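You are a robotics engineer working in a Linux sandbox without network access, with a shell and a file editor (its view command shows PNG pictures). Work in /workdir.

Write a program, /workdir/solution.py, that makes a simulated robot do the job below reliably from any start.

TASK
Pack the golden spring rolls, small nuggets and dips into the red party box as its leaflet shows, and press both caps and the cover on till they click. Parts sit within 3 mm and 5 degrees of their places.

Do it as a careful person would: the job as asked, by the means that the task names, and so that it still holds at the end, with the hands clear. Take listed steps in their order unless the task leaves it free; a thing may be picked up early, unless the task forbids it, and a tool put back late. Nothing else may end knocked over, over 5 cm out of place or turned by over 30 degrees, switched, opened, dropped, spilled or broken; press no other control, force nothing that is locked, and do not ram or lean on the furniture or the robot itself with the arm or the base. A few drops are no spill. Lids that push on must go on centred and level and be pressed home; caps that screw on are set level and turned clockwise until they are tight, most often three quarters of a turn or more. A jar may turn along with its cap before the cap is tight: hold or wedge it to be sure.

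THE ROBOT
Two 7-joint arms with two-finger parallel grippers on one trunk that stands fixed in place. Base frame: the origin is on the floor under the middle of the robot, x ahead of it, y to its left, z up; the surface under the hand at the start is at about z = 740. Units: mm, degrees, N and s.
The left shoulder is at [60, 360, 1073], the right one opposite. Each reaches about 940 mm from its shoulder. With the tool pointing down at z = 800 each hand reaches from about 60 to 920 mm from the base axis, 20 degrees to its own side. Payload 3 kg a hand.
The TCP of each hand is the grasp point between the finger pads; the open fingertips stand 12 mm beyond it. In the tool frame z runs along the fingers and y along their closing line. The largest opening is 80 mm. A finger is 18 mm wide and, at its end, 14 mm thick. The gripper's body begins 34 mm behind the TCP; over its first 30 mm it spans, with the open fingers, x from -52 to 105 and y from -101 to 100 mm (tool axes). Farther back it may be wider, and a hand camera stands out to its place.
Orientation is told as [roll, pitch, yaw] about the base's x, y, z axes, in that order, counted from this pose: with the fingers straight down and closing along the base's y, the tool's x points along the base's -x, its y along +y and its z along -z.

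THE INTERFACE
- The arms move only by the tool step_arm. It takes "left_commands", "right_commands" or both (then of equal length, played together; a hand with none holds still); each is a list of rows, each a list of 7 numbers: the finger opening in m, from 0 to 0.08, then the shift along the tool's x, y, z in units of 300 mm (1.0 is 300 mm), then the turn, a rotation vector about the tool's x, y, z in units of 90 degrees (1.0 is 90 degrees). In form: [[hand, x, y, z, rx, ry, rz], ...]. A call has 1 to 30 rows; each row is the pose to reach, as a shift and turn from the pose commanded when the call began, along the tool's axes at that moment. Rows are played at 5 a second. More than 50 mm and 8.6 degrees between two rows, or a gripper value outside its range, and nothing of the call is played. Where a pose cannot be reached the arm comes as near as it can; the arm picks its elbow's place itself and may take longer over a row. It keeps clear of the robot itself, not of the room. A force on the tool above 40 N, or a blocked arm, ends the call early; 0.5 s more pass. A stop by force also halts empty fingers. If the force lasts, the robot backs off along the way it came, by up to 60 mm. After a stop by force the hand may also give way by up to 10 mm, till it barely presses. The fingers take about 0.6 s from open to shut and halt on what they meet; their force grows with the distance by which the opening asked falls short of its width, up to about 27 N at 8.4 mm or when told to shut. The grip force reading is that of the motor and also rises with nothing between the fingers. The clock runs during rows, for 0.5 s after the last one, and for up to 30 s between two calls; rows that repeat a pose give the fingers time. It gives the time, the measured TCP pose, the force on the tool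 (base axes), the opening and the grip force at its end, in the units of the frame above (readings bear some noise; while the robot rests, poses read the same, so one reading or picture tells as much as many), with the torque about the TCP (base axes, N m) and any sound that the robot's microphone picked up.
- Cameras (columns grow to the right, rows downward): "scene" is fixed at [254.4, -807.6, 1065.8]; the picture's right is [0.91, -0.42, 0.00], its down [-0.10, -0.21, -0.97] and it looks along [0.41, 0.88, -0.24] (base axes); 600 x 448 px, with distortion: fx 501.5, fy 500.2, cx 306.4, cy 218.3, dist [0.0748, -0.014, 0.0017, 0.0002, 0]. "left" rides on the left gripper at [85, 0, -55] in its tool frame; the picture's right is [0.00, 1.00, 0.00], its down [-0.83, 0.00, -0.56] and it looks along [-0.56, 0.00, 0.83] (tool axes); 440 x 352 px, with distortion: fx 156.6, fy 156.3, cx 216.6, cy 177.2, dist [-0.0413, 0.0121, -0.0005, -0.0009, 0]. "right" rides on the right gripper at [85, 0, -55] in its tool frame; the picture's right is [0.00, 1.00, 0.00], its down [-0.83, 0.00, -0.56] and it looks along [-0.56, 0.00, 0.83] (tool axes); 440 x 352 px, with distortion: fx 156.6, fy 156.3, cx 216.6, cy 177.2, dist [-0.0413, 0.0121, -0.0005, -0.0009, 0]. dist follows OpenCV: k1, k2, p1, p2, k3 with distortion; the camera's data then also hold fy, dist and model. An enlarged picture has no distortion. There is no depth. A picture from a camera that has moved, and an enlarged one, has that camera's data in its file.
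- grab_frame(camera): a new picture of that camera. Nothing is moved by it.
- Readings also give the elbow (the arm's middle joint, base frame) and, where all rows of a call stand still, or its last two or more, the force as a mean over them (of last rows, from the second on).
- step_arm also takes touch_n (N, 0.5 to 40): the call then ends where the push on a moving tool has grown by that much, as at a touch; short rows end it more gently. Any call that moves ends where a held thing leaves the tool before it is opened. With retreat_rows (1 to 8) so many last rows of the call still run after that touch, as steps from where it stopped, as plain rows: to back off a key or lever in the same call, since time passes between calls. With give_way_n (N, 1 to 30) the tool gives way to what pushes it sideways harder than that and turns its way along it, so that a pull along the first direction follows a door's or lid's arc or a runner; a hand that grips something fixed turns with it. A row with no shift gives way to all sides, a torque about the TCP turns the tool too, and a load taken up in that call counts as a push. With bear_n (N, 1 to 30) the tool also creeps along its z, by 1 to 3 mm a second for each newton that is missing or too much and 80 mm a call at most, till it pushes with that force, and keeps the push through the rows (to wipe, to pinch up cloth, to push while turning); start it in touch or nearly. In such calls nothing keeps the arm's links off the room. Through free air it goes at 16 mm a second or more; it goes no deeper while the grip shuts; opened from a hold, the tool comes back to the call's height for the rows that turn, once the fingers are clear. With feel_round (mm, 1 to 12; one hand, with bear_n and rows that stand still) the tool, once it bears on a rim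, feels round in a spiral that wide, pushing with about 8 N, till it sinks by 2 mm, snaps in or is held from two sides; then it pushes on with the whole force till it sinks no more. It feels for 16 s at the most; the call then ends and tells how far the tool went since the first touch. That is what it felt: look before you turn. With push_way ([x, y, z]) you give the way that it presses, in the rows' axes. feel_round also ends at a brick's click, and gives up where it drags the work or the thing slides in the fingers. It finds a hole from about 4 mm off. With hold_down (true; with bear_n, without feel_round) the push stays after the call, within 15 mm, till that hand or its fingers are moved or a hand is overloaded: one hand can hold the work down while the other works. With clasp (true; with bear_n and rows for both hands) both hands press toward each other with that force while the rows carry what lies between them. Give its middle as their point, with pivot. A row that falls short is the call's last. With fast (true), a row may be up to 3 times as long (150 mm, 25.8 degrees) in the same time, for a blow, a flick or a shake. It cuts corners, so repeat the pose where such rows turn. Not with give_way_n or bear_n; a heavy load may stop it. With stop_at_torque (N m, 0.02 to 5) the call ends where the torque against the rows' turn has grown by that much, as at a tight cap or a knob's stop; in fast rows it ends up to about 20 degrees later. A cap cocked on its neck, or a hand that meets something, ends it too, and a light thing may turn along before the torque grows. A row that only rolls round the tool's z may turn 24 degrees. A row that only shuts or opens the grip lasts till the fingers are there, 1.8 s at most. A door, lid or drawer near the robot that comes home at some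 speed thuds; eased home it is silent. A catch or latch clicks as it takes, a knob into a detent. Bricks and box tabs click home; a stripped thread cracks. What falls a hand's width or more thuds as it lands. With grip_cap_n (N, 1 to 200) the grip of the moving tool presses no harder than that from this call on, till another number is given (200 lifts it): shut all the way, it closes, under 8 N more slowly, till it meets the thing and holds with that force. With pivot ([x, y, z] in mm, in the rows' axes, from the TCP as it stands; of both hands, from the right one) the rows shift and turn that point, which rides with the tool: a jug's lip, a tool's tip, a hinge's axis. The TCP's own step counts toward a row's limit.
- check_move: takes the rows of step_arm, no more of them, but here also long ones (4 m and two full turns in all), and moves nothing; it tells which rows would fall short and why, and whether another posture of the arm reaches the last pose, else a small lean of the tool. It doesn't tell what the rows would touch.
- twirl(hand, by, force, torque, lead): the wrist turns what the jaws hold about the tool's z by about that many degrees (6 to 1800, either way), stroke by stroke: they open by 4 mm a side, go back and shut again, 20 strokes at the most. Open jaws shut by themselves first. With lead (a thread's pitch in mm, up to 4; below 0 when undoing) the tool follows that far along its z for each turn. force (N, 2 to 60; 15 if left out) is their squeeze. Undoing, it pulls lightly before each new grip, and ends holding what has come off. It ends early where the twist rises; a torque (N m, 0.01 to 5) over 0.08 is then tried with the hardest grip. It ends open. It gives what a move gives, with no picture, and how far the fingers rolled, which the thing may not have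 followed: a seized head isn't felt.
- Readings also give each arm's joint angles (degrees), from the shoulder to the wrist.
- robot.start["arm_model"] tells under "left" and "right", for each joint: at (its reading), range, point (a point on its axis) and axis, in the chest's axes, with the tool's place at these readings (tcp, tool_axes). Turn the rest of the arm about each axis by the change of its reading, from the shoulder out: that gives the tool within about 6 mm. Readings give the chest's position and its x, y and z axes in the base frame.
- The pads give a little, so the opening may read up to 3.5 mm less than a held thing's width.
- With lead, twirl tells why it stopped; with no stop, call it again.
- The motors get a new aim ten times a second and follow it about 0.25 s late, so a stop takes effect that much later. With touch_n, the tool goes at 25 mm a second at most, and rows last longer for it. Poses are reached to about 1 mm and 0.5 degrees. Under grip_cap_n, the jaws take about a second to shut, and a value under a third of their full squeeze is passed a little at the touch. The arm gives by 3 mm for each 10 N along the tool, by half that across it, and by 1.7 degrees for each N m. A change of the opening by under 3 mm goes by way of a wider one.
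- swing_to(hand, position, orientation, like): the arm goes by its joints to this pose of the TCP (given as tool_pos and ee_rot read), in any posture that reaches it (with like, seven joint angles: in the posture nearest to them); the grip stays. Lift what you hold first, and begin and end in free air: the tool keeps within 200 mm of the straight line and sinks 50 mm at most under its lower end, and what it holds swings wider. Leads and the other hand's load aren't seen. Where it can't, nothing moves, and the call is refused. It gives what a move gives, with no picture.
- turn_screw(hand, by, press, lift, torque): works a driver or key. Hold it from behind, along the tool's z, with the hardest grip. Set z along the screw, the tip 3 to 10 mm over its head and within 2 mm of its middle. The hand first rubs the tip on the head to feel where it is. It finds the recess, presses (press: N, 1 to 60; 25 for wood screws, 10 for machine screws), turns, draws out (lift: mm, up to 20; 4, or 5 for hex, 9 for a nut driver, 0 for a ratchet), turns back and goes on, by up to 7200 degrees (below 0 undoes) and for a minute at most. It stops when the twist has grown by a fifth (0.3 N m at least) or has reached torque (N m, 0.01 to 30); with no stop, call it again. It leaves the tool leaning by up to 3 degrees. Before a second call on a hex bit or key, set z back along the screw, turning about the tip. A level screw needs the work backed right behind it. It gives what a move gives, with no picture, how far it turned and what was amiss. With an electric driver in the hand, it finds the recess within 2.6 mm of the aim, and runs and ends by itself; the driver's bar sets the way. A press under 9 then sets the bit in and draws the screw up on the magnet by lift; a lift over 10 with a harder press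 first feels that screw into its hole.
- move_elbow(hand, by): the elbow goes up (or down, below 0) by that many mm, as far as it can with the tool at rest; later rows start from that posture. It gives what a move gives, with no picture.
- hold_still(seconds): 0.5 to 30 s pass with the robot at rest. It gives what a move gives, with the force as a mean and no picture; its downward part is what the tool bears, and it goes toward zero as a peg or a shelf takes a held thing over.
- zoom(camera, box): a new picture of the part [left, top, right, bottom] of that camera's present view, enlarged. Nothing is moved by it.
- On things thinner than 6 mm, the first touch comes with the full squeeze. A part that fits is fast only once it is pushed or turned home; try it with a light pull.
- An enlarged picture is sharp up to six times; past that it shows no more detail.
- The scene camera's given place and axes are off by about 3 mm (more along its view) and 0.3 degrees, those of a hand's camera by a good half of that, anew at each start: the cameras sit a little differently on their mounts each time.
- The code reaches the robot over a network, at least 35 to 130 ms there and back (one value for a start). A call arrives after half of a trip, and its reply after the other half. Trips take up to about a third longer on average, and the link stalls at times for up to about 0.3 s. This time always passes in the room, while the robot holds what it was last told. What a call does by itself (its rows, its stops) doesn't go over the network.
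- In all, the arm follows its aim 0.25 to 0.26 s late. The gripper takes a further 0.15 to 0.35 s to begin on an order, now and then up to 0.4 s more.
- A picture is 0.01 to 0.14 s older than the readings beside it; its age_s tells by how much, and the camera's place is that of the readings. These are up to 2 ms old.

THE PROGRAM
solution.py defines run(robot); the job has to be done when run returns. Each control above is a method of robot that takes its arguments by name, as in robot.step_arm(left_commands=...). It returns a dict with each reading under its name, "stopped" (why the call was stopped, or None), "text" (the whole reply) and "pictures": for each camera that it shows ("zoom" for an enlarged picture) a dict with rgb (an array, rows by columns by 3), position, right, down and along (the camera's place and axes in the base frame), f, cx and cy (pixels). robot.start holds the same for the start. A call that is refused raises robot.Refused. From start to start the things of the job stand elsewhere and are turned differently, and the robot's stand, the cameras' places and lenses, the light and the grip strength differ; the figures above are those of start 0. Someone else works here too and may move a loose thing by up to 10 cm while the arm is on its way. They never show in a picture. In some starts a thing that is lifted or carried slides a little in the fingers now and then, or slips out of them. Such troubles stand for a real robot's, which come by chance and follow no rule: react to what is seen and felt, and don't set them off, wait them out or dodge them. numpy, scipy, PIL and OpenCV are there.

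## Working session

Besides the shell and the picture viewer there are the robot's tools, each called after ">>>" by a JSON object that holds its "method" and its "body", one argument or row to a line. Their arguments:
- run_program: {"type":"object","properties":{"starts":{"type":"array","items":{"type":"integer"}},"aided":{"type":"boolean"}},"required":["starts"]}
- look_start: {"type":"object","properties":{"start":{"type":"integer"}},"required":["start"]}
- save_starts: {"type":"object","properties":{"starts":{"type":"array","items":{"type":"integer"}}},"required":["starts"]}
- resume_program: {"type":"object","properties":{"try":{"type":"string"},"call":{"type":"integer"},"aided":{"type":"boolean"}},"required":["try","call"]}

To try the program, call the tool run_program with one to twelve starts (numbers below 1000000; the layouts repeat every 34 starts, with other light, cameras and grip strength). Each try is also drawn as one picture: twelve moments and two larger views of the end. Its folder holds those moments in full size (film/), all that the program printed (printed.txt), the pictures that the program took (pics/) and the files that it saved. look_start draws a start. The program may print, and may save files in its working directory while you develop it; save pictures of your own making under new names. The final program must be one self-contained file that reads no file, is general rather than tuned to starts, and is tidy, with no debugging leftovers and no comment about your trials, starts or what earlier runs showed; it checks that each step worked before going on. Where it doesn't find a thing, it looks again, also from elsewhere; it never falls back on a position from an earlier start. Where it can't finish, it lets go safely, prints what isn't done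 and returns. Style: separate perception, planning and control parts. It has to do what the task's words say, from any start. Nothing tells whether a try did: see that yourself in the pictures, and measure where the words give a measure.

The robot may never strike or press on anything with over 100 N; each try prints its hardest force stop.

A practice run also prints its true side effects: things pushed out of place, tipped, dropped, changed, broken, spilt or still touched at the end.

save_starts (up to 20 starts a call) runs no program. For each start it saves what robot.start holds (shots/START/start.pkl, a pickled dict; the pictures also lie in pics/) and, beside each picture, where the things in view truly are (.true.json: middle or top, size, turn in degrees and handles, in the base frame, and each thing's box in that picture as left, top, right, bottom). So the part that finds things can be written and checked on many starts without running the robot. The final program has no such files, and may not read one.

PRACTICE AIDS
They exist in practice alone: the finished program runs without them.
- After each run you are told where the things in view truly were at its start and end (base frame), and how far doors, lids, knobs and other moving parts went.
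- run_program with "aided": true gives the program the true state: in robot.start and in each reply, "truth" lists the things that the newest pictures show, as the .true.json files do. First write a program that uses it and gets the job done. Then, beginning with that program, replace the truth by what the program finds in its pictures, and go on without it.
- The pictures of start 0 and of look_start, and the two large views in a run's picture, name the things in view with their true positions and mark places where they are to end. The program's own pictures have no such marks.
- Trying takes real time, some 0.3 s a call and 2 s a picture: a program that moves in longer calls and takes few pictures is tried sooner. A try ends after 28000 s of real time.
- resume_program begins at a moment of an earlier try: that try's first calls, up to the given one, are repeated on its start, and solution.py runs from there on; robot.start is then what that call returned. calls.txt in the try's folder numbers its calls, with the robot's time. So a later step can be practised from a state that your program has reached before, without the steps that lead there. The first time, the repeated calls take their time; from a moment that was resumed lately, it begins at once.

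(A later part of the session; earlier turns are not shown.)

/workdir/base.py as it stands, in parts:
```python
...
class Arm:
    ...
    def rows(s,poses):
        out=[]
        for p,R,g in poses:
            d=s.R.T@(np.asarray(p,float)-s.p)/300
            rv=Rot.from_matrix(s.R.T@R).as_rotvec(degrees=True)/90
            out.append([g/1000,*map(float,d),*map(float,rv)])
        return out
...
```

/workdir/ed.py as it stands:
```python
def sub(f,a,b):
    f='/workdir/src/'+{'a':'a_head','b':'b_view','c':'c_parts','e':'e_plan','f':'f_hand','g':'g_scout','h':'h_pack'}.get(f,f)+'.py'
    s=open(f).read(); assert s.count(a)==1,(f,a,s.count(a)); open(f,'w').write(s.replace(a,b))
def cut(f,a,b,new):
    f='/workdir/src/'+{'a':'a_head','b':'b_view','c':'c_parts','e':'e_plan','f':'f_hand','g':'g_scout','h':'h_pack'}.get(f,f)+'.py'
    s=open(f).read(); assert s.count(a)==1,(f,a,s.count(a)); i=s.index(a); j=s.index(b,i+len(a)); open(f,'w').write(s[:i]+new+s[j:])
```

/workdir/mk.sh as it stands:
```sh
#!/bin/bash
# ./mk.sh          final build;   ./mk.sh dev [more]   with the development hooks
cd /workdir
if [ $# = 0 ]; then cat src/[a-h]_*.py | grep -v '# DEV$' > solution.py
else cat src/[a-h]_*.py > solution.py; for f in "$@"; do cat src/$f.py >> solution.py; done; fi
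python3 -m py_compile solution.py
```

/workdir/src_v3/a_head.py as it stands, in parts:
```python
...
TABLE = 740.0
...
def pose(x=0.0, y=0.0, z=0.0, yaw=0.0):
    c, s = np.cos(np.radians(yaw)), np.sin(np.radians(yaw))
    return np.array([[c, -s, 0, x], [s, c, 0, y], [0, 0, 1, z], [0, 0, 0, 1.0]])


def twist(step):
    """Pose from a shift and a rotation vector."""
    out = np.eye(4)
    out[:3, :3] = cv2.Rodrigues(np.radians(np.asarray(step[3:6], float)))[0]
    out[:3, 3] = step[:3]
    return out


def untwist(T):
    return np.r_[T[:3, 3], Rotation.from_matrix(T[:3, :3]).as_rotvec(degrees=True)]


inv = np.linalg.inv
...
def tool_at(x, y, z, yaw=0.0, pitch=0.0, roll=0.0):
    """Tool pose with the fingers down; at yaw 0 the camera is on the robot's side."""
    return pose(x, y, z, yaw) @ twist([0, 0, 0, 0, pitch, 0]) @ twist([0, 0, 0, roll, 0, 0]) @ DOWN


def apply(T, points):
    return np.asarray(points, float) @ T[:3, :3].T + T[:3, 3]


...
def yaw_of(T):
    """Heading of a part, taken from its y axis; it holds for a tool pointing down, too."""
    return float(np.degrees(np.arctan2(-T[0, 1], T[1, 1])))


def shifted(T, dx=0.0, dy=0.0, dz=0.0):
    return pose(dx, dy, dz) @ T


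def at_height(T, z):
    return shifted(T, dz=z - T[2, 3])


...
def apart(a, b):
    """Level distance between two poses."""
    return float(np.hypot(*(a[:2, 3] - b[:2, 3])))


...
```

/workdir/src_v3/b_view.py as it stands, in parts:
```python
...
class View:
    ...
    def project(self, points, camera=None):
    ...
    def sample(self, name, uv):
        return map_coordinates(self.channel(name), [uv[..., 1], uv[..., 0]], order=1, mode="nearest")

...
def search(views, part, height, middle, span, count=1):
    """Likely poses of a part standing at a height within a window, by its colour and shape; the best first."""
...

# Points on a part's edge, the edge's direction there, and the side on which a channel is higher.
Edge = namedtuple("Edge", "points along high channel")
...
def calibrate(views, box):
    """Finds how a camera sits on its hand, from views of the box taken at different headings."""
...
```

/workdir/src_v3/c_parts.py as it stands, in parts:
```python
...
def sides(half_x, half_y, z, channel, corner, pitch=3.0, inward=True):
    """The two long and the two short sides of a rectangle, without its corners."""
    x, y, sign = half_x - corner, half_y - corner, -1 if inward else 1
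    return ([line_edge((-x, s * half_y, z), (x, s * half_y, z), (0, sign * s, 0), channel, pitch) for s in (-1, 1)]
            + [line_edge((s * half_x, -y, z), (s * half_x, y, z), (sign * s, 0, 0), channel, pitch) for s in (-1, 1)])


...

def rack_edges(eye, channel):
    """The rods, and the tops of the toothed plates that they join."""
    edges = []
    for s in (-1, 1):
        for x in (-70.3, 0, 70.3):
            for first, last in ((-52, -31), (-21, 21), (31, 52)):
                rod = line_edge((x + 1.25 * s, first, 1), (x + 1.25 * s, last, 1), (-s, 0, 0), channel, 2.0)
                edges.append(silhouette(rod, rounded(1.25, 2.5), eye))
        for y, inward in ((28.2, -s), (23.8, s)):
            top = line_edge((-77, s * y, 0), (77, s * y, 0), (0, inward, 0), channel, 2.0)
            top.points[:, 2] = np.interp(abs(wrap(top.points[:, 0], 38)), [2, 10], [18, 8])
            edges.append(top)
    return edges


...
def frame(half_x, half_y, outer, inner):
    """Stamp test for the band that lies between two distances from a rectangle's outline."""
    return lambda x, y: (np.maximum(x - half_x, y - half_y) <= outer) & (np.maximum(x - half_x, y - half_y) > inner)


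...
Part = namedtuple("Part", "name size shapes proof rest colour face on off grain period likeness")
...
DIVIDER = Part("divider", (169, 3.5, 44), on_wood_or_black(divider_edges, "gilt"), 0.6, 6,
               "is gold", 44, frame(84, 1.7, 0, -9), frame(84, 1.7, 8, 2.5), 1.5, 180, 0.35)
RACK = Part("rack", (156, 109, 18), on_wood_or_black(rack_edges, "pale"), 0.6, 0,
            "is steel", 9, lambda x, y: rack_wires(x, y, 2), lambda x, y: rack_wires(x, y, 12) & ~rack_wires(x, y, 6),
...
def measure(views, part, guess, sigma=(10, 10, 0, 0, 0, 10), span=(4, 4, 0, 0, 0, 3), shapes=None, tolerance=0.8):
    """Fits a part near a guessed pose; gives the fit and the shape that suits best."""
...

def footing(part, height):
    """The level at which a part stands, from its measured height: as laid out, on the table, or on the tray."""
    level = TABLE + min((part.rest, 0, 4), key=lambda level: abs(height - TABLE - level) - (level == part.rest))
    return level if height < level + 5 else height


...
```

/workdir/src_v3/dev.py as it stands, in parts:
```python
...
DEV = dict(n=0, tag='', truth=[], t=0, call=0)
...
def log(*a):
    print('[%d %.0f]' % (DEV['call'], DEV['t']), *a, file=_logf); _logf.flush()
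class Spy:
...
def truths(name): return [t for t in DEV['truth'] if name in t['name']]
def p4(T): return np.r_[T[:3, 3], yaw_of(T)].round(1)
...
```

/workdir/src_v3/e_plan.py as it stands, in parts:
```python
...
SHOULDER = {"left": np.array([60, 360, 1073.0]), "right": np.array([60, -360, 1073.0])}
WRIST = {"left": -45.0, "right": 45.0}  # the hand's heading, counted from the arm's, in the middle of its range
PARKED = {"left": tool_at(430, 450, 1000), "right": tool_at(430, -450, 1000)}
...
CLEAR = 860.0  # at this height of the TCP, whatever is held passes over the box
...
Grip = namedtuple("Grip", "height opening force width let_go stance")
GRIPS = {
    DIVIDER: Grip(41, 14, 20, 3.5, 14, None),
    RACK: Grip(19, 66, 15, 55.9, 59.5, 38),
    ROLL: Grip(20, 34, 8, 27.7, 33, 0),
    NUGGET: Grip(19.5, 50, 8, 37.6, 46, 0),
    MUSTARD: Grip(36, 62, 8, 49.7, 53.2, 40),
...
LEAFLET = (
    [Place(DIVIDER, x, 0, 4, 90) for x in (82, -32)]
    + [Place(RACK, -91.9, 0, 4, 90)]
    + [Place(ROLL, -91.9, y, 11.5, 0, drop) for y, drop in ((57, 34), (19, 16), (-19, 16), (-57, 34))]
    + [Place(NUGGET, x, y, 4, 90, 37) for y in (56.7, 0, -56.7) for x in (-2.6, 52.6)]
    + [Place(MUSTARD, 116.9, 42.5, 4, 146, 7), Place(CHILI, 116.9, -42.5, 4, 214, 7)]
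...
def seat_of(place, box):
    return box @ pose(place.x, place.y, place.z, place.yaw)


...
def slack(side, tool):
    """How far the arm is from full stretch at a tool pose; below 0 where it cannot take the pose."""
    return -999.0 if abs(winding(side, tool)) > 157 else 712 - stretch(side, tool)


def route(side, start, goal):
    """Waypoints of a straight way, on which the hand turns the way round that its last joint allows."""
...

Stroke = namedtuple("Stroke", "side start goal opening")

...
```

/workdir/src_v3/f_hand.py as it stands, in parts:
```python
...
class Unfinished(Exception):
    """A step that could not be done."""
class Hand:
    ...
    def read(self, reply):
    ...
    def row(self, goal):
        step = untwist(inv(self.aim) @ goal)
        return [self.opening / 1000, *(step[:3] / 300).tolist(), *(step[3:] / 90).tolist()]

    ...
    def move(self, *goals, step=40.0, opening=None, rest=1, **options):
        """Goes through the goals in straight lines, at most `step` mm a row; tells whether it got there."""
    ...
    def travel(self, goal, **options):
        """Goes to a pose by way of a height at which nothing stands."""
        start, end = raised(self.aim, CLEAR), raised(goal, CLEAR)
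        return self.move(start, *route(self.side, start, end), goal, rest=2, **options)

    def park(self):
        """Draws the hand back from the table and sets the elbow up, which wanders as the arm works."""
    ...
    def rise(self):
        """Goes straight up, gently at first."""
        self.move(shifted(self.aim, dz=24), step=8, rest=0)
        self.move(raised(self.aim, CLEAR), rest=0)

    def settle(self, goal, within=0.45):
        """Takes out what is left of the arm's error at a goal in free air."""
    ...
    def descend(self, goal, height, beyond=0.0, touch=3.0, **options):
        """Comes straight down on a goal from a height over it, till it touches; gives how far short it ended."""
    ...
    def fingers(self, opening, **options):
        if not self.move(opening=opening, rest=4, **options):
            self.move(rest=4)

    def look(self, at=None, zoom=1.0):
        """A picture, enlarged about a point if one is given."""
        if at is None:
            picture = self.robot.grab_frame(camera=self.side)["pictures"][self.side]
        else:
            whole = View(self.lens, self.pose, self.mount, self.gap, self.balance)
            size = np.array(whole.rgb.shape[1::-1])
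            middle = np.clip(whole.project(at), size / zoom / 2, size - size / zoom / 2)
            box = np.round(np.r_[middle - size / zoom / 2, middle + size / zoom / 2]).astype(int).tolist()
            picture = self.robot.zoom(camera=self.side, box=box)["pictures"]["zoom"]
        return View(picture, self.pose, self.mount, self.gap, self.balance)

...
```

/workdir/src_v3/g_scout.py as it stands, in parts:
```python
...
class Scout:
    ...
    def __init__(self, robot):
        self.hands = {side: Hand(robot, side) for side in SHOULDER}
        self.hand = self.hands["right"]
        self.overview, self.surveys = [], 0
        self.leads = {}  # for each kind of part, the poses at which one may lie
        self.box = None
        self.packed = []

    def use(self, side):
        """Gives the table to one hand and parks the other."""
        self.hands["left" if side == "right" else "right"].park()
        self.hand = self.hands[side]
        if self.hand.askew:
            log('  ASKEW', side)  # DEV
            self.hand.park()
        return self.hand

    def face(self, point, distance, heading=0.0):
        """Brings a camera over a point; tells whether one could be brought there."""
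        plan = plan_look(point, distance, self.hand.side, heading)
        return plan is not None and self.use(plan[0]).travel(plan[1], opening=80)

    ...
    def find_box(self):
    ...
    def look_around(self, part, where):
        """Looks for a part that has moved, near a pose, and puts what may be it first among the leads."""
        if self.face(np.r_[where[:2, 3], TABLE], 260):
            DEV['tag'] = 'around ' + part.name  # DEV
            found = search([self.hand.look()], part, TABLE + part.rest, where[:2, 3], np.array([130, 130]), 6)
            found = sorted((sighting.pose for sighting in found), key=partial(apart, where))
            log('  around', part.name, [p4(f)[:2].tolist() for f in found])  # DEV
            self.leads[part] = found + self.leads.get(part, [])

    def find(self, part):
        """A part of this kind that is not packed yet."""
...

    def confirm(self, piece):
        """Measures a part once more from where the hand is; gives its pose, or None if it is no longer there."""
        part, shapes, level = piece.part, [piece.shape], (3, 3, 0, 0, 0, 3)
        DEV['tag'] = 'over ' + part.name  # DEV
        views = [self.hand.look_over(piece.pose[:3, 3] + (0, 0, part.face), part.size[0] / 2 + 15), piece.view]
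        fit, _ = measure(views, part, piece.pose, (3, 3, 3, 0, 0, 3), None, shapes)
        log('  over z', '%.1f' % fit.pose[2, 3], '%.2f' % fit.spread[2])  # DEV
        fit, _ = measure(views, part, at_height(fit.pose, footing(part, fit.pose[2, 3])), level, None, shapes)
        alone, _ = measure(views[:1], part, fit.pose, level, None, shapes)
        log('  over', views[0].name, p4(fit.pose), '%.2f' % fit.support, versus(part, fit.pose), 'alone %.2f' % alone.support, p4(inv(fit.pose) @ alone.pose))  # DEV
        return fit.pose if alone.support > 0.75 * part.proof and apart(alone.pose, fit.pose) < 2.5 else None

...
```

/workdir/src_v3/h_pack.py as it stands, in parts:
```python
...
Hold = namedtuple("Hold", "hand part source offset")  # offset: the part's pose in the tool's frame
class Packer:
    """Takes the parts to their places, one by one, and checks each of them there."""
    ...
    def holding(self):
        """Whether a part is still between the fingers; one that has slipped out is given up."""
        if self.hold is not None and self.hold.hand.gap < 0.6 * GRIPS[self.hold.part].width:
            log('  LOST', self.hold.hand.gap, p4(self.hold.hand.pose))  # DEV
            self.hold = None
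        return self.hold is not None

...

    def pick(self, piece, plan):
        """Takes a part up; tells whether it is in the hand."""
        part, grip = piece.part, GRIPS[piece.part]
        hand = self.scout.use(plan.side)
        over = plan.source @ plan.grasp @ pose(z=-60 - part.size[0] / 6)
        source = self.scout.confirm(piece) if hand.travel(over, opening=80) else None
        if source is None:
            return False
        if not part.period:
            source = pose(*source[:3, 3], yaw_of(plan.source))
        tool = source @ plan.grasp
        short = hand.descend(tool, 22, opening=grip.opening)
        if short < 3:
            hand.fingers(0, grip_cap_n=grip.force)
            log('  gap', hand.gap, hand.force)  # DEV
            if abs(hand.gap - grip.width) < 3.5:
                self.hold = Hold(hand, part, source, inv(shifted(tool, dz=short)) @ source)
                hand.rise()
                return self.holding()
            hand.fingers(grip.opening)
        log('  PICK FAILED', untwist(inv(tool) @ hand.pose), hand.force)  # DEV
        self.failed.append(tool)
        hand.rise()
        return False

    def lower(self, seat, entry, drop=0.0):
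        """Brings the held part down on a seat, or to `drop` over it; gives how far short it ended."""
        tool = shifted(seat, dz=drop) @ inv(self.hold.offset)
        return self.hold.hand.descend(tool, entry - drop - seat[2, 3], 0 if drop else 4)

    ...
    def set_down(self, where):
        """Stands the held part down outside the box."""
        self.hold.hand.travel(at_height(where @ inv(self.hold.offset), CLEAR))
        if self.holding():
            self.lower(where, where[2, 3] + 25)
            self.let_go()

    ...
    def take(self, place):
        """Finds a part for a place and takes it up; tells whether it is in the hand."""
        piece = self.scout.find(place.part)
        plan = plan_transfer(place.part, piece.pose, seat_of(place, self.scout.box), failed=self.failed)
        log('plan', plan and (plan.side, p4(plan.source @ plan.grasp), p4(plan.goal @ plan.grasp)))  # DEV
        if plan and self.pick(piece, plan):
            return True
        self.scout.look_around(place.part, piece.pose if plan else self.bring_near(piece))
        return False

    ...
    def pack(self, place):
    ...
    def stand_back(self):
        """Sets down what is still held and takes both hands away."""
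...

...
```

```bash
cd /workdir && python3 - <<'E'
from ed import *
sub('b','''# Points on a part's edge, the edge's''','''def search_in_space(views, part, start, spread):
    """The pose, free in all six ways, at which a flat part best covers its colour in several views.

    Random poses are drawn about a start, then again and again about the best of them.
    """
    x, y = np.meshgrid(*(np.linspace(-half, half, 25) for half in np.array(part.size[:2]) / 2 + 12))
    on, off = part.on(abs(x), abs(y)), part.off(abs(x), abs(y))
    points = np.stack([x, y, 0 * x + part.face], -1)[on | off]
    weight = (on / on.sum() - off / off.sum())[on | off]
    random, mean, spread = np.random.default_rng(0), np.zeros(6), np.array(spread, float)
    for _ in range(25):
        steps = random.normal(mean, spread, (200, 6))
        world = np.stack([apply(start @ twist(step), points) for step in steps])
        score = sum(view.sample(part.colour, view.project(world)) @ weight for view in views)
        best = steps[score.argsort()[-25:]]
        mean, spread = best.mean(0), 0.3 * spread + 0.8 * best.std(0)
    return start @ twist(mean)


# Points on a part's edge, the edge's''')
sub('c','''def rack_edges(eye, channel):''','''def plate_edges(eye):
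    """The outline of a divider that has fallen over, seen from either of its faces."""
    edges = sides(84.5, 22, 0, "gilt", 5)
    for edge in edges:
        rim_shows = (eye - edge.points[0]) @ edge.high[0] < 0
        edge.points[:, 2] = 0.0 if rim_shows == (eye[2] > 0) else 3.5
    return edges


def rack_edges(eye, channel):''')
sub('c','''RACK = Part("rack"''','''FALLEN = Part("fallen divider", (169, 44, 3.5), (plate_edges,), 0.5, 25,
              "is gold", 1.75, frame(84, 22, 0, -30), frame(84, 22, 12, 2), 3.0, 180, 0.25)
RACK = Part("rack"''')
sub('c','''def footing(part, height):''','''def stood_up(way):
    """A divider's own frame within that of the fallen divider, with one or the other long edge on top."""
    return pose(0, 22 * way, 1.75) @ twist([0, 0, 0, 90 * way, 0, 0])


def measure_fallen(views, guess):
    """Fits a divider that may lie or lean anyhow; its frame is turned so that its z points upward."""
    plate = search_in_space(views, FALLEN, guess, (20, 20, 15, 40, 15, 15))
    if plate[2, 2] < 0:
        plate = plate @ twist([0, 0, 3.5, 180, 0, 0])
    return measure(views, FALLEN, plate, (5, 5, 5, 5, 5, 5), None, tolerance=1.5)[0]


def stands(plate):
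    """Whether a divider, given in its frame as a fallen one, stands upright and low, as in a slot."""
    return abs(plate[2, 1]) > np.cos(np.radians(6)) and plate[2, 3] < TABLE + 36


def footing(part, height):''')
sub('e','''    RACK: Grip(19,''','''    FALLEN: Grip(10, 58, 15, 44, 60, None),
    RACK: Grip(19,''')
sub('e','''Stroke = namedtuple(''','''Rescue = namedtuple("Rescue", "side part source grasp")


def plan_rescue(plate, failed):
    """The hand and the grasp for a fallen divider: by its faces if it is still upright, else across one end."""
    holds = [(DIVIDER, stood_up(way), 0) for way in (1, -1)] + [(FALLEN, np.eye(4), along) for along in (72, 62)]
    options = []
    for side, (part, turn, along), flip in product(SHOULDER, holds, (0, 180)):
        source, grasp = plate @ turn @ pose(yaw=flip), tool_at(along, 0, GRIPS[part].height, 180)
        tool = source @ grasp
        room = min(slack(side, shifted(tool, dz=dz)) for dz in (0, 60))
        tried = sum(apart(other, tool) < 6 for other in failed)
        if room > 2 and tool[2, 2] < -np.cos(np.radians(27)):
            options.append((min(room, 40) + tool[2, 3] + along - 30 * tried, Rescue(side, part, source, grasp)))
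    return max(options, key=lambda option: option[0])[1] if options else None


def plan_handover(giver, offset):
    """Where the giving hand offers a fallen divider; then, in that hand's frame, the divider and the other hand.

    The divider points away from the robot and each hand leans to its own side, so that their bodies stay apart.
    """
    way = 1 if giver == "left" else -1
    offer = pose(560, 0, 960) @ twist([0, 0, 0, -45 * way, 0, 0]) @ inv(offset)
    divider = offset @ stood_up(way)
    return offer, divider, divider @ tool_at(inv(offset)[0, 3] - 122, 0, GRIPS[DIVIDER].height)


Stroke = namedtuple(''')
sub('g','''        self.box = None
''','''        self.missed = {}  # for each kind of part, where one was last missed
        self.box = None
''')
sub('g','''        self.hands["left" if side == "right" else "right"].park()
''','''        self.hands[OTHER[side]].park()
''')
sub('e','''WRIST = {''','''OTHER = {"left": "right", "right": "left"}
WRIST = {''')
sub('g','''        if self.face(np.r_[where[:2, 3], TABLE], 260):''','''        self.missed[part] = where
        if self.face(np.r_[where[:2, 3], TABLE], 260):''')
sub('g','''    def confirm(self, piece):''','''    def find_fallen(self):
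        """The pose of a divider that has fallen over near where one was missed, or None."""
        if DIVIDER not in self.missed:
            return None
        middle = np.r_[self.missed.pop(DIVIDER)[:2, 3], TABLE + FALLEN.rest]
        DEV['tag'] = 'fallen'  # DEV
        views = [self.hand.look() for step in ((-60, 0, 0), (40, 90, 0), (40, -90, 0)) if self.face(middle + step, 240)]
        sightings = [s for view in views for s in search([view], FALLEN, middle[2], middle[:2], np.array([150, 150]), 2)]
        fits = [measure_fallen(views, sighting.pose) for sighting in sightings]
        for s, f in zip(sightings, fits): log('  fallen', '%.2f' % s.score, p4(f.pose), f.pose[2, :3] * 100, '%.2f' % f.support, f.spread * 10, stands(f.pose))  # DEV
        log('  truth', [(t['centre'], t['yaw'], t['tilt']) for t in truths('divider') if 'stand' not in t['name']])  # DEV
        fits = [fit for fit in fits if fit.support > FALLEN.proof and not stands(fit.pose)]
        return max(fits, key=lambda fit: fit.support).pose if fits and len(views) > 1 else None

    def confirm(self, piece):''')
cut('h','''    def pick(self, piece, plan):''','''    def lower(self''','''    def seize(self, part, source, grasp):
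        """Comes down on a part, grips it and lifts it; tells whether it is in the hand."""
        hand, grip, tool = self.scout.hand, GRIPS[part], source @ grasp
        short = hand.descend(tool, 22, opening=grip.opening)
        if short < 3:
            if hand.grip(grip):
                self.hold = Hold(hand, part, source, inv(shifted(tool, dz=short)) @ source)
                hand.rise()
                return self.holding()
            hand.fingers(grip.opening)
        log('  PICK FAILED', untwist(inv(tool) @ hand.pose), hand.force)  # DEV
        self.failed.append(tool)
        hand.rise()
        return False

    def pick(self, piece, plan):
        """Measures a part once more from over it and takes it up; tells whether it is in the hand."""
        part, hand = piece.part, self.scout.use(plan.side)
        over = plan.source @ plan.grasp @ pose(z=-60 - part.size[0] / 6)
        source = self.scout.confirm(piece) if hand.travel(over, opening=80) else None
        if source is None:
            return False
        return self.seize(part, source if part.period else pose(*source[:3, 3], yaw_of(plan.source)), plan.grasp)

    def hand_over(self, seat):
        """Passes a divider that is held across one end to the other hand, which takes it by its faces."""
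        giver, taker = self.hold.hand, self.scout.hands[OTHER[self.hold.hand.side]]
        offer, divider, grasp = plan_handover(giver.side, self.hold.offset)
        if giver.travel(offer) and self.holding():
            divider, tool = giver.pose @ divider, giver.pose @ grasp
            if taker.travel(tool @ pose(z=-70), opening=30) and taker.move(tool, step=4, touch_n=3):
                taker.settle(tool)
                log('  handover', untwist(inv(tool) @ taker.pose), taker.force, giver.force)  # DEV
                if taker.grip(GRIPS[DIVIDER]):
                    self.hold = Hold(taker, DIVIDER, seat, inv(tool) @ divider)
            log('  handed', self.hold.hand.side, untwist(inv(tool) @ taker.pose), taker.force, giver.force)  # DEV
            idle = giver if self.hold.hand is taker else taker
            idle.fingers(GRIPS[FALLEN].let_go)
            idle.move(idle.aim @ pose(z=-80), step=10)
            idle.park()
        if self.holding():
            self.scout.hand = self.hold.hand
            if self.hold.part is FALLEN:
                self.set_down(self.hold.source)

    def rescue(self, plate, seat):
        """Takes up a fallen divider; tells whether it is in a hand and can be set in its slot."""
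        plan = plan_rescue(plate, self.failed)
        if plan is None:
            raise Unfinished("a divider has fallen where it cannot be grasped")
        log('  RESCUE', plan.side, plan.part.name, p4(plan.source @ plan.grasp))  # DEV
        over = shifted(plan.source @ plan.grasp, dz=60)
        if self.scout.use(plan.side).travel(over, opening=80) and self.seize(plan.part, plan.source, plan.grasp):
            if plan.part is FALLEN:
                self.hand_over(seat)
        if not self.holding():
            self.scout.look_around(DIVIDER, plate)
        return self.holding()

''')
sub('h','''        piece = self.scout.find(place.part)
''','''        plate = self.scout.find_fallen() if place.part is DIVIDER else None
        if plate is not None:
            return self.rescue(plate, seat_of(place, self.scout.box))
        piece = self.scout.find(place.part)
''')
sub('f','''    def look(self, at=None''','''    def grip(self, grip):
        """Shuts the fingers; tells whether they stand as far apart as the part is wide."""
        self.fingers(0, grip_cap_n=grip.force)
        log('  gap', self.gap, self.force)  # DEV
        return abs(self.gap - grip.width) < min(3.5, 0.6 * grip.width)

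    def look(self, at=None''')
E
cat > src/x_drop.py <<'E'

DROP = dict(armed=False, left=0)
_approach = Packer.approach
def _approach2(self, place):
    if DROP['left'] > 0:
        DROP['left'] -= 1
        h = self.hold.hand; goal = at_height(seat_of(place, self.scout.box) @ inv(self.hold.offset), CLEAR)
        path = [h.aim] + route(h.side, h.aim, goal) + [goal] * 3
        k = int(DROP['rng'].integers(0, len(path) - 3)); rows = []
        for i, p in enumerate(path[:k + 3]):
            h.opening = 0 if i < k else GRIPS[place.part].let_go; rows.append(h.row(p))
        h.read(h.robot.step_arm(**{h.side + '_commands': rows})); h.aim = h.pose
        h.fingers(0); log('  TEST DROP row', k, 'of', len(path))
    return _approach(self, place)
Packer.approach = _approach2
def run(robot):
    robot = Spy(robot)
    DROP['rng'] = np.random.default_rng(int(abs(robot.start['left_tool_pos'][0]) * 10))
    p = Packer(robot); s = p.scout
    s.find_box()
    for side in ("right", "left"): s.calibrate(side)
    try:
        for place in LEAFLET[:2]:
            DROP['left'] = 1
            p.pack(place)
            print('packed', place.x)
    except Unfinished as e: print(e)
    p.stand_back()
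E
./mk.sh dev x_drop; grep -h "  gap" runs/028*/log.txt | awk '$4<6{print $4}' | sort -n | uniq -c
```

```text
      2 0.0
      1 0.1
      1 3.2
      1 3.3
      3 3.4
      3 3.5
      5 3.6
      2 3.7
      2 3.8
      1 3.9
```

>>> {"method": "run_program", "body": {
  "starts": [34,37,43,46,50,49],
  "aided": true
}}

```text
start 34: the program ran to its end; ended at 535 s after 231 calls; force stops 10, the hardest at 42 N; side effects: none; picture: runs/029_start34/film.png
truly, at the start (base frame, mm): party box middle [557.0, 101.0, 766.0], turned -81.0 degrees; gold divider middle [552.0, 340.0, 768.0], turned -102.0 degrees; gold divider middle [546.0, 310.0, 768.0], turned -102.0 degrees; roll rack middle [751.0, 271.0, 749.0], turned 3.0 degrees; golden spring roll middle [503.0, -166.0, 755.0], turned 13.0 degrees; golden spring roll middle [515.0, -213.0, 755.0], turned 8.0 degrees; golden spring roll middle [520.0, -261.0, 755.0], turned 12.0 degrees; golden spring roll middle [532.0, -307.0, 755.0], turned 7.0 degrees; small nugget middle [601.0, -157.0, 754.0], turned 18.0 degrees; small nugget middle [612.0, -220.0, 754.0], turned 0.0 degrees; small nugget middle [624.0, -283.0, 754.0], turned 14.0 degrees; small nugget middle [668.0, -145.0, 754.0], turned 4.0 degrees; small nugget middle [679.0, -208.0, 754.0], turned 22.0 degrees; small nugget middle [691.0, -271.0, 754.0], turned 7.0 degrees; chili dip cup middle [725.0, 114.0, 756.0], turned -82.0 degrees; mustard dip cup middle [739.0, -35.0, 756.0], turned -117.0 degrees
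truly, at the end (base frame, mm): party box middle [559.0, 86.0, 766.0], turned -82.0 degrees; gold divider middle [575.0, -23.0, 754.0], turned 99.0 degrees; gold divider middle [546.0, 310.0, 768.0], turned -101.0 degrees; roll rack middle [751.0, 271.0, 749.0], turned 3.0 degrees; golden spring roll middle [503.0, -166.0, 755.0], turned 13.0 degrees; golden spring roll middle [515.0, -213.0, 755.0], turned 8.0 degrees; golden spring roll middle [520.0, -261.0, 755.0], turned 12.0 degrees; golden spring roll middle [532.0, -307.0, 755.0], turned 7.0 degrees; small nugget middle [601.0, -157.0, 754.0], turned 18.0 degrees; small nugget middle [612.0, -220.0, 754.0], turned 0.0 degrees; small nugget middle [624.0, -283.0, 754.0], turned 14.0 degrees; small nugget middle [668.0, -145.0, 754.0], turned 4.0 degrees; small nugget middle [679.0, -208.0, 754.0], turned 22.0 degrees; small nugget middle [691.0, -271.0, 754.0], turned 7.0 degrees; chili dip cup middle [725.0, 114.0, 756.0], turned -82.0 degrees; mustard dip cup middle [739.0, -35.0, 756.0], turned -117.0 degrees
a divider could not be set in its place

start 37: the program ran to its end; ended at 838 s after 440 calls; force stops 0; side effects: none; picture: runs/029_start37/film.png
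truly, at the start (base frame, mm): party box middle [579.0, 99.0, 766.0], turned -90.0 degrees; gold divider middle [558.0, 333.0, 768.0], turned -94.0 degrees; gold divider middle [556.0, 303.0, 768.0], turned -94.0 degrees; roll rack middle [761.0, 190.0, 749.0], turned 0.0 degrees; golden spring roll middle [551.0, -123.0, 755.0], turned -1.0 degrees; golden spring roll middle [551.0, -171.0, 755.0], turned -6.0 degrees; golden spring roll middle [544.0, -218.0, 755.0], turned -2.0 degrees; golden spring roll middle [544.0, -266.0, 755.0], turned -7.0 degrees; small nugget middle [648.0, -138.0, 754.0], turned 4.0 degrees; small nugget middle [644.0, -201.0, 754.0], turned -14.0 degrees; small nugget middle [639.0, -265.0, 754.0], turned 0.0 degrees; small nugget middle [716.0, -143.0, 754.0], turned -10.0 degrees; small nugget middle [711.0, -206.0, 754.0], turned 8.0 degrees; small nugget middle [707.0, -270.0, 754.0], turned -7.0 degrees; chili dip cup middle [736.0, 61.0, 756.0], turned -97.0 degrees; mustard dip cup middle [752.0, -32.0, 756.0], turned -76.0 degrees
truly, at the end (base frame, mm): party box middle [578.0, 98.0, 766.0], turned -90.0 degrees; gold divider middle [563.0, 275.0, 751.0], turned -93.0 degrees; gold divider middle [580.0, 15.0, 789.0], turned -90.0 degrees; roll rack middle [761.0, 190.0, 749.0], turned 0.0 degrees; golden spring roll middle [551.0, -123.0, 755.0], turned -1.0 degrees; golden spring roll middle [551.0, -171.0, 755.0], turned -6.0 degrees; golden spring roll middle [544.0, -218.0, 755.0], turned -2.0 degrees; golden spring roll middle [544.0, -266.0, 755.0], turned -7.0 degrees; small nugget middle [648.0, -138.0, 754.0], turned 4.0 degrees; small nugget middle [644.0, -201.0, 754.0], turned -14.0 degrees; small nugget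 middle [639.0, -265.0, 754.0], turned 0.0 degrees; small nugget middle [716.0, -143.0, 754.0], turned -10.0 degrees; small nugget middle [711.0, -206.0, 754.0], turned 8.0 degrees; small nugget middle [707.0, -270.0, 754.0], turned -7.0 degrees; chili dip cup middle [736.0, 61.0, 756.0], turned -97.0 degrees; mustard dip cup middle [752.0, -32.0, 756.0], turned -76.0 degrees
packed 82
no divider was found

start 43: the program ran to its end; ended at 354 s after 171 calls; force stops 0; side effects: none; picture: runs/029_start43/film.png
truly, at the start (base frame, mm): party box middle [586.0, 119.0, 766.0], turned -88.0 degrees; gold divider middle [586.0, 342.0, 768.0], turned -79.0 degrees; gold divider middle [592.0, 313.0, 768.0], turned -79.0 degrees; roll rack middle [771.0, 206.0, 749.0], turned -6.0 degrees; golden spring roll middle [506.0, -143.0, 755.0], turned 2.0 degrees; golden spring roll middle [509.0, -191.0, 755.0], turned -3.0 degrees; golden spring roll middle [505.0, -239.0, 755.0], turned 1.0 degrees; golden spring roll middle [508.0, -287.0, 755.0], turned -4.0 degrees; small nugget middle [604.0, -152.0, 754.0], turned 7.0 degrees; small nugget middle [603.0, -216.0, 754.0], turned -11.0 degrees; small nugget middle [603.0, -280.0, 754.0], turned 3.0 degrees; small nugget middle [672.0, -153.0, 754.0], turned -7.0 degrees; small nugget middle [671.0, -217.0, 754.0], turned 11.0 degrees; small nugget middle [671.0, -281.0, 754.0], turned -4.0 degrees; chili dip cup middle [755.0, 76.0, 756.0], turned -75.0 degrees; mustard dip cup middle [764.0, -66.0, 756.0], turned -76.0 degrees
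truly, at the end (base frame, mm): party box middle [583.0, 118.0, 766.0], turned -88.0 degrees; gold divider middle [582.0, 150.0, 766.0], turned -88.0 degrees; gold divider middle [586.0, 36.0, 766.0], turned -88.0 degrees; roll rack middle [771.0, 206.0, 749.0], turned -6.0 degrees; golden spring roll middle [506.0, -143.0, 755.0], turned 2.0 degrees; golden spring roll middle [509.0, -191.0, 755.0], turned -3.0 degrees; golden spring roll middle [505.0, -239.0, 755.0], turned 1.0 degrees; golden spring roll middle [508.0, -287.0, 755.0], turned -4.0 degrees; small nugget middle [604.0, -152.0, 754.0], turned 7.0 degrees; small nugget middle [603.0, -216.0, 754.0], turned -11.0 degrees; small nugget middle [603.0, -280.0, 754.0], turned 3.0 degrees; small nugget middle [672.0, -153.0, 754.0], turned -7.0 degrees; small nugget middle [671.0, -217.0, 754.0], turned 11.0 degrees; small nugget middle [671.0, -281.0, 754.0], turned -4.0 degrees; chili dip cup middle [755.0, 76.0, 756.0], turned -75.0 degrees; mustard dip cup middle [764.0, -66.0, 756.0], turned -76.0 degrees
packed 82
packed -32

start 46: the program ran to its end; ended at 271 s after 143 calls; force stops 0; side effects: none; picture: runs/029_start46/film.png
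truly, at the start (base frame, mm): party box middle [584.0, 113.0, 766.0], turned -82.0 degrees; gold divider middle [598.0, 340.0, 768.0], turned -88.0 degrees; gold divider middle [599.0, 310.0, 768.0], turned -88.0 degrees; roll rack middle [769.0, 197.0, 749.0], turned -4.0 degrees; golden spring roll middle [529.0, -147.0, 755.0], turned 0.0 degrees; golden spring roll middle [529.0, -195.0, 755.0], turned -5.0 degrees; golden spring roll middle [524.0, -243.0, 755.0], turned -1.0 degrees; golden spring roll middle [525.0, -291.0, 755.0], turned -6.0 degrees; small nugget middle [626.0, -160.0, 754.0], turned 5.0 degrees; small nugget middle [623.0, -224.0, 754.0], turned -13.0 degrees; small nugget middle [620.0, -288.0, 754.0], turned 1.0 degrees; small nugget middle [694.0, -163.0, 754.0], turned -9.0 degrees; small nugget middle [691.0, -227.0, 754.0], turned 9.0 degrees; small nugget middle [688.0, -291.0, 754.0], turned -6.0 degrees; chili dip cup middle [756.0, 41.0, 756.0], turned -81.0 degrees; mustard dip cup middle [784.0, -51.0, 756.0], turned -108.0 degrees
truly, at the end (base frame, mm): party box middle [584.0, 113.0, 766.0], turned -83.0 degrees; gold divider middle [580.0, 145.0, 766.0], turned -83.0 degrees; gold divider middle [594.0, 32.0, 766.0], turned -83.0 degrees; roll rack middle [769.0, 197.0, 749.0], turned -4.0 degrees; golden spring roll middle [529.0, -147.0, 755.0], turned 0.0 degrees; golden spring roll middle [529.0, -195.0, 755.0], turned -5.0 degrees; golden spring roll middle [524.0, -243.0, 755.0], turned -1.0 degrees; golden spring roll middle [525.0, -291.0, 755.0], turned -6.0 degrees; small nugget middle [626.0, -160.0, 754.0], turned 5.0 degrees; small nugget middle [623.0, -224.0, 754.0], turned -13.0 degrees; small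 nugget middle [620.0, -288.0, 754.0], turned 1.0 degrees; small nugget middle [694.0, -163.0, 754.0], turned -9.0 degrees; small nugget middle [691.0, -227.0, 754.0], turned 9.0 degrees; small nugget middle [688.0, -291.0, 754.0], turned -6.0 degrees; chili dip cup middle [756.0, 41.0, 756.0], turned -81.0 degrees; mustard dip cup middle [784.0, -51.0, 756.0], turned -108.0 degrees
packed 82
packed -32

start 50: the program ran to its end; ended at 577 s after 268 calls; force stops 3, the hardest at 40 N; side effects: none; picture: runs/029_start50/film.png
truly, at the start (base frame, mm): party box middle [573.0, 96.0, 766.0], turned -86.0 degrees; gold divider middle [597.0, 335.0, 768.0], turned -89.0 degrees; gold divider middle [597.0, 305.0, 768.0], turned -89.0 degrees; roll rack middle [771.0, 215.0, 749.0], turned 10.0 degrees; golden spring roll middle [573.0, -145.0, 755.0], turned 7.0 degrees; golden spring roll middle [579.0, -192.0, 755.0], turned 2.0 degrees; golden spring roll middle [579.0, -240.0, 755.0], turned 6.0 degrees; golden spring roll middle [586.0, -288.0, 755.0], turned 1.0 degrees; small nugget middle [671.0, -146.0, 754.0], turned 12.0 degrees; small nugget middle [676.0, -210.0, 754.0], turned -6.0 degrees; small nugget middle [680.0, -274.0, 754.0], turned 8.0 degrees; small nugget middle [739.0, -141.0, 754.0], turned -2.0 degrees; small nugget middle [743.0, -205.0, 754.0], turned 16.0 degrees; small nugget middle [748.0, -269.0, 754.0], turned 1.0 degrees; chili dip cup middle [786.0, 44.0, 756.0], turned -116.0 degrees; mustard dip cup middle [778.0, -34.0, 756.0], turned -97.0 degrees
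truly, at the end (base frame, mm): party box middle [573.0, 94.0, 766.0], turned -86.0 degrees; gold divider middle [571.0, 127.0, 766.0], turned -86.0 degrees; gold divider middle [581.0, 13.0, 790.0], turned -87.0 degrees; roll rack middle [771.0, 215.0, 749.0], turned 10.0 degrees; golden spring roll middle [573.0, -145.0, 755.0], turned 7.0 degrees; golden spring roll middle [579.0, -192.0, 755.0], turned 2.0 degrees; golden spring roll middle [579.0, -240.0, 755.0], turned 6.0 degrees; golden spring roll middle [586.0, -288.0, 755.0], turned 1.0 degrees; small nugget middle [671.0, -146.0, 754.0], turned 12.0 degrees; small nugget middle [676.0, -210.0, 754.0], turned -6.0 degrees; small nugget middle [680.0, -274.0, 754.0], turned 8.0 degrees; small nugget middle [739.0, -141.0, 754.0], turned -2.0 degrees; small nugget middle [743.0, -205.0, 754.0], turned 16.0 degrees; small nugget middle [748.0, -269.0, 754.0], turned 1.0 degrees; chili dip cup middle [786.0, 44.0, 756.0], turned -116.0 degrees; mustard dip cup middle [778.0, -34.0, 756.0], turned -97.0 degrees
packed 82
packed -32

start 49: the program ran to its end; ended at 362 s after 183 calls; force stops 0; side effects: none; picture: runs/029_start49/film.png
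truly, at the start (base frame, mm): party box middle [570.0, 22.0, 766.0], turned -90.0 degrees; gold divider middle [695.0, 235.0, 768.0], turned -89.0 degrees; gold divider middle [695.0, 205.0, 768.0], turned -89.0 degrees; roll rack middle [780.0, 90.0, 749.0], turned 0.0 degrees; golden spring roll middle [586.0, -233.0, 755.0], turned 5.0 degrees; golden spring roll middle [591.0, -281.0, 755.0], turned 0.0 degrees; golden spring roll middle [589.0, -329.0, 755.0], turned 4.0 degrees; golden spring roll middle [594.0, -377.0, 755.0], turned -1.0 degrees; small nugget middle [684.0, -237.0, 754.0], turned 10.0 degrees; small nugget middle [687.0, -301.0, 754.0], turned -8.0 degrees; small nugget middle [689.0, -365.0, 754.0], turned 6.0 degrees; small nugget middle [752.0, -235.0, 754.0], turned -4.0 degrees; small nugget middle [754.0, -299.0, 754.0], turned 14.0 degrees; small nugget middle [757.0, -363.0, 754.0], turned -1.0 degrees; chili dip cup middle [740.0, -40.0, 756.0], turned -94.0 degrees; mustard dip cup middle [789.0, -129.0, 756.0], turned -94.0 degrees
truly, at the end (base frame, mm): party box middle [570.0, 21.0, 766.0], turned -90.0 degrees; gold divider middle [570.0, -61.0, 766.0], turned -90.0 degrees; gold divider middle [678.0, 136.0, 782.0], turned -180.0 degrees; roll rack middle [781.0, 90.0, 749.0], turned 0.0 degrees; golden spring roll middle [586.0, -233.0, 755.0], turned 5.0 degrees; golden spring roll middle [591.0, -281.0, 755.0], turned 0.0 degrees; golden spring roll middle [589.0, -329.0, 755.0], turned 4.0 degrees; golden spring roll middle [594.0, -377.0, 755.0], turned -1.0 degrees; small nugget middle [684.0, -237.0, 754.0], turned 10.0 degrees; small nugget middle [687.0, -301.0, 754.0], turned -8.0 degrees; small nugget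 middle [689.0, -365.0, 754.0], turned 6.0 degrees; small nugget middle [752.0, -235.0, 754.0], turned -4.0 degrees; small nugget middle [754.0, -299.0, 754.0], turned 14.0 degrees; small nugget middle [757.0, -363.0, 754.0], turned -1.0 degrees; chili dip cup middle [740.0, -40.0, 756.0], turned -94.0 degrees; mustard dip cup middle [789.0, -129.0, 756.0], turned -94.0 degrees
packed 82
a divider has fallen where it cannot be grasped
```

```bash
cd /workdir && cat > dl.sh <<'E'
#!/bin/bash
sed -n '/TEST DROP/,$p' runs/$1/log.txt | grep -E "TEST|fallen|truth|RESCUE|hand|gap|CAUGHT|FAILED|CHECK|held|40 N|reach|descend|SURVEY|==" | awk '/ fallen /{c++; if(c>3) next} !/ fallen /{c=0} {print}' | cut -c1-${3:-150} | head -${2:-40}
E
chmod +x dl.sh; for s in 34 50; do echo "#### $s"; ./dl.sh 029_start$s 44; done
```

```text
#### 34
[67 121]   TEST DROP row 9 of 13
[67 121]   PUT FAILED False [571.7  19.7 859.7   8.6]
[70 123]   CHECK v023 [ 2.5 -8.   0.  -0.5] 0.49 1 T[  0.1 -29.1 -12.  -15.5] t90
[80 141]   fallen 0.82 [574.5  -9.5 755.    7.9] [-0.2 -4.9 99.9] 0.89 [1.2 0.4 1.1 4.3 1.5 0.5] False
[80 141]   fallen 0.35 [402.1  83.9 720.5 138.9] [28.7 94.5 15.6] 0.44 [3.5 5.  4.  2.  4.9 6.6] False
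[80 141]   fallen 0.83 [574.5  -9.5 755.    7.9] [-0.2 -4.9 99.9] 0.89 [1.2 0.4 1.1 4.3 1.5 0.5] False
[80 141]   truth [([574.0, -9.0, 754.0], -97.0, 90), ([546.0, 310.0, 768.0], -101.0, 0)]
[80 141]   RESCUE left fallen divider [503.1 -18.9 765.1   7.9]
[84 164]    ! ['stopped in row 4 (left hand): the force on the tool passed its limit at 40 N (the readings are from after the stop); the commanded pos
[84 164]   PICK FAILED [ -0.8  -2.2 -36.6   0.2   0.2   0.1] [-0.5  1.9  4.9]
[96 183]   fallen 0.86 [574.9 -11.1 754.3   8. ] [ -0.7  -2.2 100. ] 0.75 [1.3 0.5 1.1 4.5 1.5 0.6] False
[96 183]   fallen 0.33 [678.5 -18.9 761.7 -13.9] [ -0.9  -0.5 100. ] 0.22 [2.  0.9 2.5 8.6 2.1 0.9] False
[96 183]   fallen 0.82 [574.9 -11.1 754.3   8. ] [ -0.7  -2.2 100. ] 0.75 [1.3 0.5 1.1 4.5 1.5 0.6] False
[96 183]   truth [([574.0, -11.0, 754.0], 98.0, 90), ([546.0, 310.0, 768.0], -101.0, 0)]
[96 183]   RESCUE left fallen divider [ 646.3   -0.9  763.8 -172. ]
[101 209]    ! ['stopped in row 4 (left hand): the force on the tool passed its limit at 40 N (the readings are from after the stop); the commanded po
[101 209]   PICK FAILED [ -0.5   2.4 -39.2  -0.5   0.   -0.1] [ 0.  -0.1  4.1]
[114 232]   fallen 0.85 [575.2 -12.  754.6   7.9] [-0.4 -3.5 99.9] 0.79 [1.3 0.5 1.1 4.7 1.5 0.6] False
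[114 232]   fallen 0.34 [679.  -20.2 761.2 -14. ] [-0.6 -3.6 99.9] 0.22 [2.1 0.9 2.4 8.2 2.2 1. ] False
[114 232]   fallen 0.82 [575.2 -12.  754.6   7.9] [-0.4 -3.5 99.9] 0.79 [1.3 0.5 1.1 4.7 1.5 0.6] False
[114 232]   truth [([574.0, -12.0, 754.0], 98.0, 90), ([546.0, 310.0, 768.0], -101.0, 0)]
[114 232]   RESCUE left fallen divider [513.8 -20.1 764.8   7.9]
[118 256]    ! ['stopped in row 4 (left hand): the force on the tool passed its limit at 40 N (the readings are from after the stop); the commanded po
[118 256]   PICK FAILED [ -1.9  -2.1 -37.7   0.1   0.6  -0. ] [-1.1 -0.3  3.3]
[130 274]   fallen 0.85 [575.7 -13.6 754.7   8. ] [ -0.3  -1.6 100. ] 0.79 [1.3 0.5 1.1 4.5 1.5 0.6] False
[130 274]   fallen 0.35 [678.1 -20.7 761.2 -13.1] [ -0.7  -1.7 100. ] 0.20 [2.5 0.9 2.7 8.7 2.4 1. ] False
[130 274]   fallen 0.82 [575.7 -13.6 754.7   8. ] [ -0.3  -1.6 100. ] 0.79 [1.3 0.5 1.1 4.5 1.5 0.6] False
[130 274]   truth [([575.0, -13.0, 754.0], 99.0, 90), ([546.0, 310.0, 768.0], -101.0, 0)]
[130 274]   RESCUE left fallen divider [ 637.1   -4.8  764.5 -172. ]
[135 300]    ! ['stopped in row 4 (left hand): the force on the tool passed its limit at 40 N (the readings are from after the stop); the commanded po
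[135 300]   PICK FAILED [  0.5   3.6 -38.4  -0.7  -0.1   0.2] [-1.6  0.9  5. ]
[148 324]   fallen 0.85 [576.2 -14.1 754.6   8.1] [ -0.   -2.1 100. ] 0.79 [1.3 0.5 1.1 4.6 1.5 0.6] False
[148 324]   fallen 0.34 [679.  -22.1 760.1 -12. ] [-0.3  9.4 99.6] 0.21 [3.  0.9 2.7 8.3 2.5 0.9] False
[148 324]   fallen 0.82 [576.2 -14.1 754.6   8.1] [ -0.   -2.1 100. ] 0.79 [1.3 0.5 1.1 4.6 1.5 0.6] False
[148 324]   truth [([576.0, -14.0, 754.0], 99.0, 90), ([546.0, 310.0, 768.0], -101.0, 0)]
[148 324]   RESCUE left fallen divider [504.9 -24.  764.6   8.1]
[152 345]    ! ['stopped in row 3 (left hand): the force on the tool passed its limit at 40 N (the readings are from after the stop); the commanded po
[152 345]   PICK FAILED [ -3.8  -1.5 -38.4   0.3   0.3  -0.1] [0.5 1.9 2.8]
[164 364]   fallen 0.82 [576.1 -16.3 754.7   7.9] [ -0.4  -1.2 100. ] 0.83 [1.2 0.5 1.1 4.5 1.5 0.6] False
[164 364]   fallen 0.38 [410.4  37.5 743.9  60. ] [ 36.2 -55.   75.2] 0.61 [12.3 26.7 15.9  4.9  6.5 13.1] False
[164 364]   fallen 0.82 [576.1 -16.3 754.7   7.9] [ -0.4  -1.2 100. ] 0.83 [1.2 0.5 1.1 4.5 1.5 0.6] False
[164 364]   truth [([575.0, -16.0, 754.0], 98.0, 90), ([546.0, 310.0, 768.0], -101.0, 0)]
[164 364]   RESCUE left fallen divider [504.8 -26.1 765.    7.9]
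[168 386]    ! ['stopped in row 4 (left hand): the force on the tool passed its limit at 40 N (the readings are from after the stop); the commanded po
#### 50
[63 120]   TEST DROP row 7 of 12
[63 120]   PUT FAILED False [579.1  12.1 859.    3.7]
[66 122]   CHECK v023 [-4.8 -1.9  0.   1.5] 0.32 0 T[  0.9  40.4 -13.    0. ] t90
[69 127]   CHECK v025 [-4.6 -1.1  0.   2. ] 0.35 0 T[  0.7  40.5 -13.    0. ] t90
[72 133]   CHECK v027 [-4.6 -6.3  0.   0.1] 0.23 0 T[  0.6  40.8 -13.    0.2] t90
[82 153]   fallen 0.82 [577.1  54.9 752.1   3.4] [ -0.7   1.7 100. ] 0.96 [1.2 0.4 1.  3.3 1.3 0.5] False
[82 153]   fallen 0.26 [787.4 -35.3 756.6 -13.2] [-73.3  15.9  66.2] 0.53 [9.9 1.1 1.2 2.6 0.9 1.3] False
[82 153]   fallen 0.84 [577.1  54.9 752.1   3.4] [ -0.7   1.7 100. ] 0.96 [1.2 0.4 1.  3.3 1.3 0.5] False
[82 153]   truth [([597.0, 335.0, 768.0], -89.0, 0), ([577.0, 55.0, 753.0], 94.0, 90)]
[82 153]   RESCUE left fallen divider [505.4  50.4 762.5   3.4]
[86 172]    ! ['stopped in row 4 (left hand): the force on the tool passed its limit at 40 N (the readings are from after the stop); the commanded pos
[86 172]   PICK FAILED [ -0.1  -0.5 -34.4   0.3  -0.2   0.3] [-0.8  0.5  0.5]
[98 192]   fallen 0.85 [575.5  53.9 752.3   2.9] [ -1.1   2.5 100. ] 0.93 [1.3 0.4 1.  3.8 1.4 0.4] False
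[98 192]   fallen 0.27 [773.1 -34.  776.4  -3.2] [-62.7 -20.   75.3] 0.42 [7.1 0.7 1.  2.8 1.1 1. ] False
[98 192]   fallen 0.83 [575.5  53.9 752.3   2.9] [ -1.1   2.5 100. ] 0.93 [1.3 0.4 1.  3.8 1.4 0.4] False
[98 192]   truth [([597.0, 335.0, 768.0], -89.0, 0), ([575.0, 54.0, 753.0], 94.0, 90)]
[98 192]   RESCUE left fallen divider [ 647.6   57.2  761.5 -177.1]
[103 215]    ! ['stopped in row 4 (left hand): the force on the tool passed its limit at 40 N (the readings are from after the stop); the commanded po
[103 215]   PICK FAILED [  2.2  -3.  -37.3  -0.3   0.3  -0.2] [-1.1  1.1  5.5]
[116 240]   fallen 0.82 [576.3  53.4 751.6   2.9] [-0.9  3.1 99.9] 0.96 [1.2 0.4 1.  3.9 1.4 0.4] False
[116 240]   fallen 0.27 [766.8 -30.9 777.4  -9.7] [-64.3 -10.9  75.8] 0.45 [5.7 1.2 0.8 2.3 0.8 1.5] False
[116 240]   fallen 0.83 [576.3  53.4 751.6   2.9] [-0.9  3.1 99.9] 0.96 [1.2 0.4 1.  3.9 1.4 0.4] False
[116 240]   truth [([597.0, 335.0, 768.0], -89.0, 0), ([576.0, 53.0, 753.0], 94.0, 90)]
[116 240]   RESCUE left fallen divider [514.5  50.  762.1   2.9]
[129 270]   descend [-0.2 -0.3  0.   0.4  0.1 -0.1] [-0.2  0.4  0.3]
[130 273]   gap 43.4 [ 1.2 -1.   0.7]
[138 293]   handover [ 0.4 -0.2 -0.4  0.3  0.1 -0.1] [-0.4  0.2  0.5] [ 0.  -0.4 -1.1]
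[139 296]   gap 3.5 [-0.4  0.  -0.1]
[139 296]   handed right [ 0.8  0.1 -0.5  0.1  0.4  0.2] [-0.4  0.  -0.1] [ 0.  -0.4 -1.1]
[146 316]   held T[ 1.3  0.2 -0.6  0.2] t180
[152 326]    ! ['stopped in row 20 (right hand): TOUCH no']
[152 326]   descend [-0.9  0.4 -6.9  0.3 -0.5  0. ] [ 0.8 -0.5  0.4]
[158 333]   CHECK v042 [ 2.9 -0.4  0.  -0. ] 0.85 1 T[ 3.8 -0.4 24.  -0.4] t163
[158 333] == divider (-32, 0, 4, 90, 0.0)
[183 378]   descend [-0.2 -0.2  0.4 -0.1  0.2  0.1] [0.  0.  0.4]
[184 380]   gap 3.5 [ 1.1 -0.4 -0.2]
[188 388]   TEST DROP row 6 of 10
[188 388]   PUT FAILED False [570.2 127.4 859.7   3.3]
[191 390]   CHECK v053 [-4.6 -5.7  0.  -1. ] 0.25 0 T[  0.2  41.3 -20.   -0.5] t90
[194 395]   CHECK v055 [ 2.3 -0.1  0.  -2.9] 0.32 0 T[  0.   41.9 -20.   -0.5] t90
[197 401]   CHECK v057 [-4.7 -2.1  0.   1.7] 0.42 0 T[ -0.3  41.5 -20.   -0.3] t90
[205 414]   fallen 0.80 [568.5 169.4 745.5   3.6] [ -0.2  -1.5 100. ] 0.97 [1.1 0.4 1.1 3.3 1.4 0.5] False
[205 414]   fallen 0.55 [580.5  10.7 789.1 -85.2] [ 29.6 -95.5   0.7] 0.83 [1.4 1.  0.9 1.3 0.8 1.1] False
[205 414]   fallen 0.82 [568.5 169.4 745.5   3.6] [ -0.2  -1.5 100. ] 0.97 [1.1 0.4 1.1 3.3 1.4 0.5] False
```

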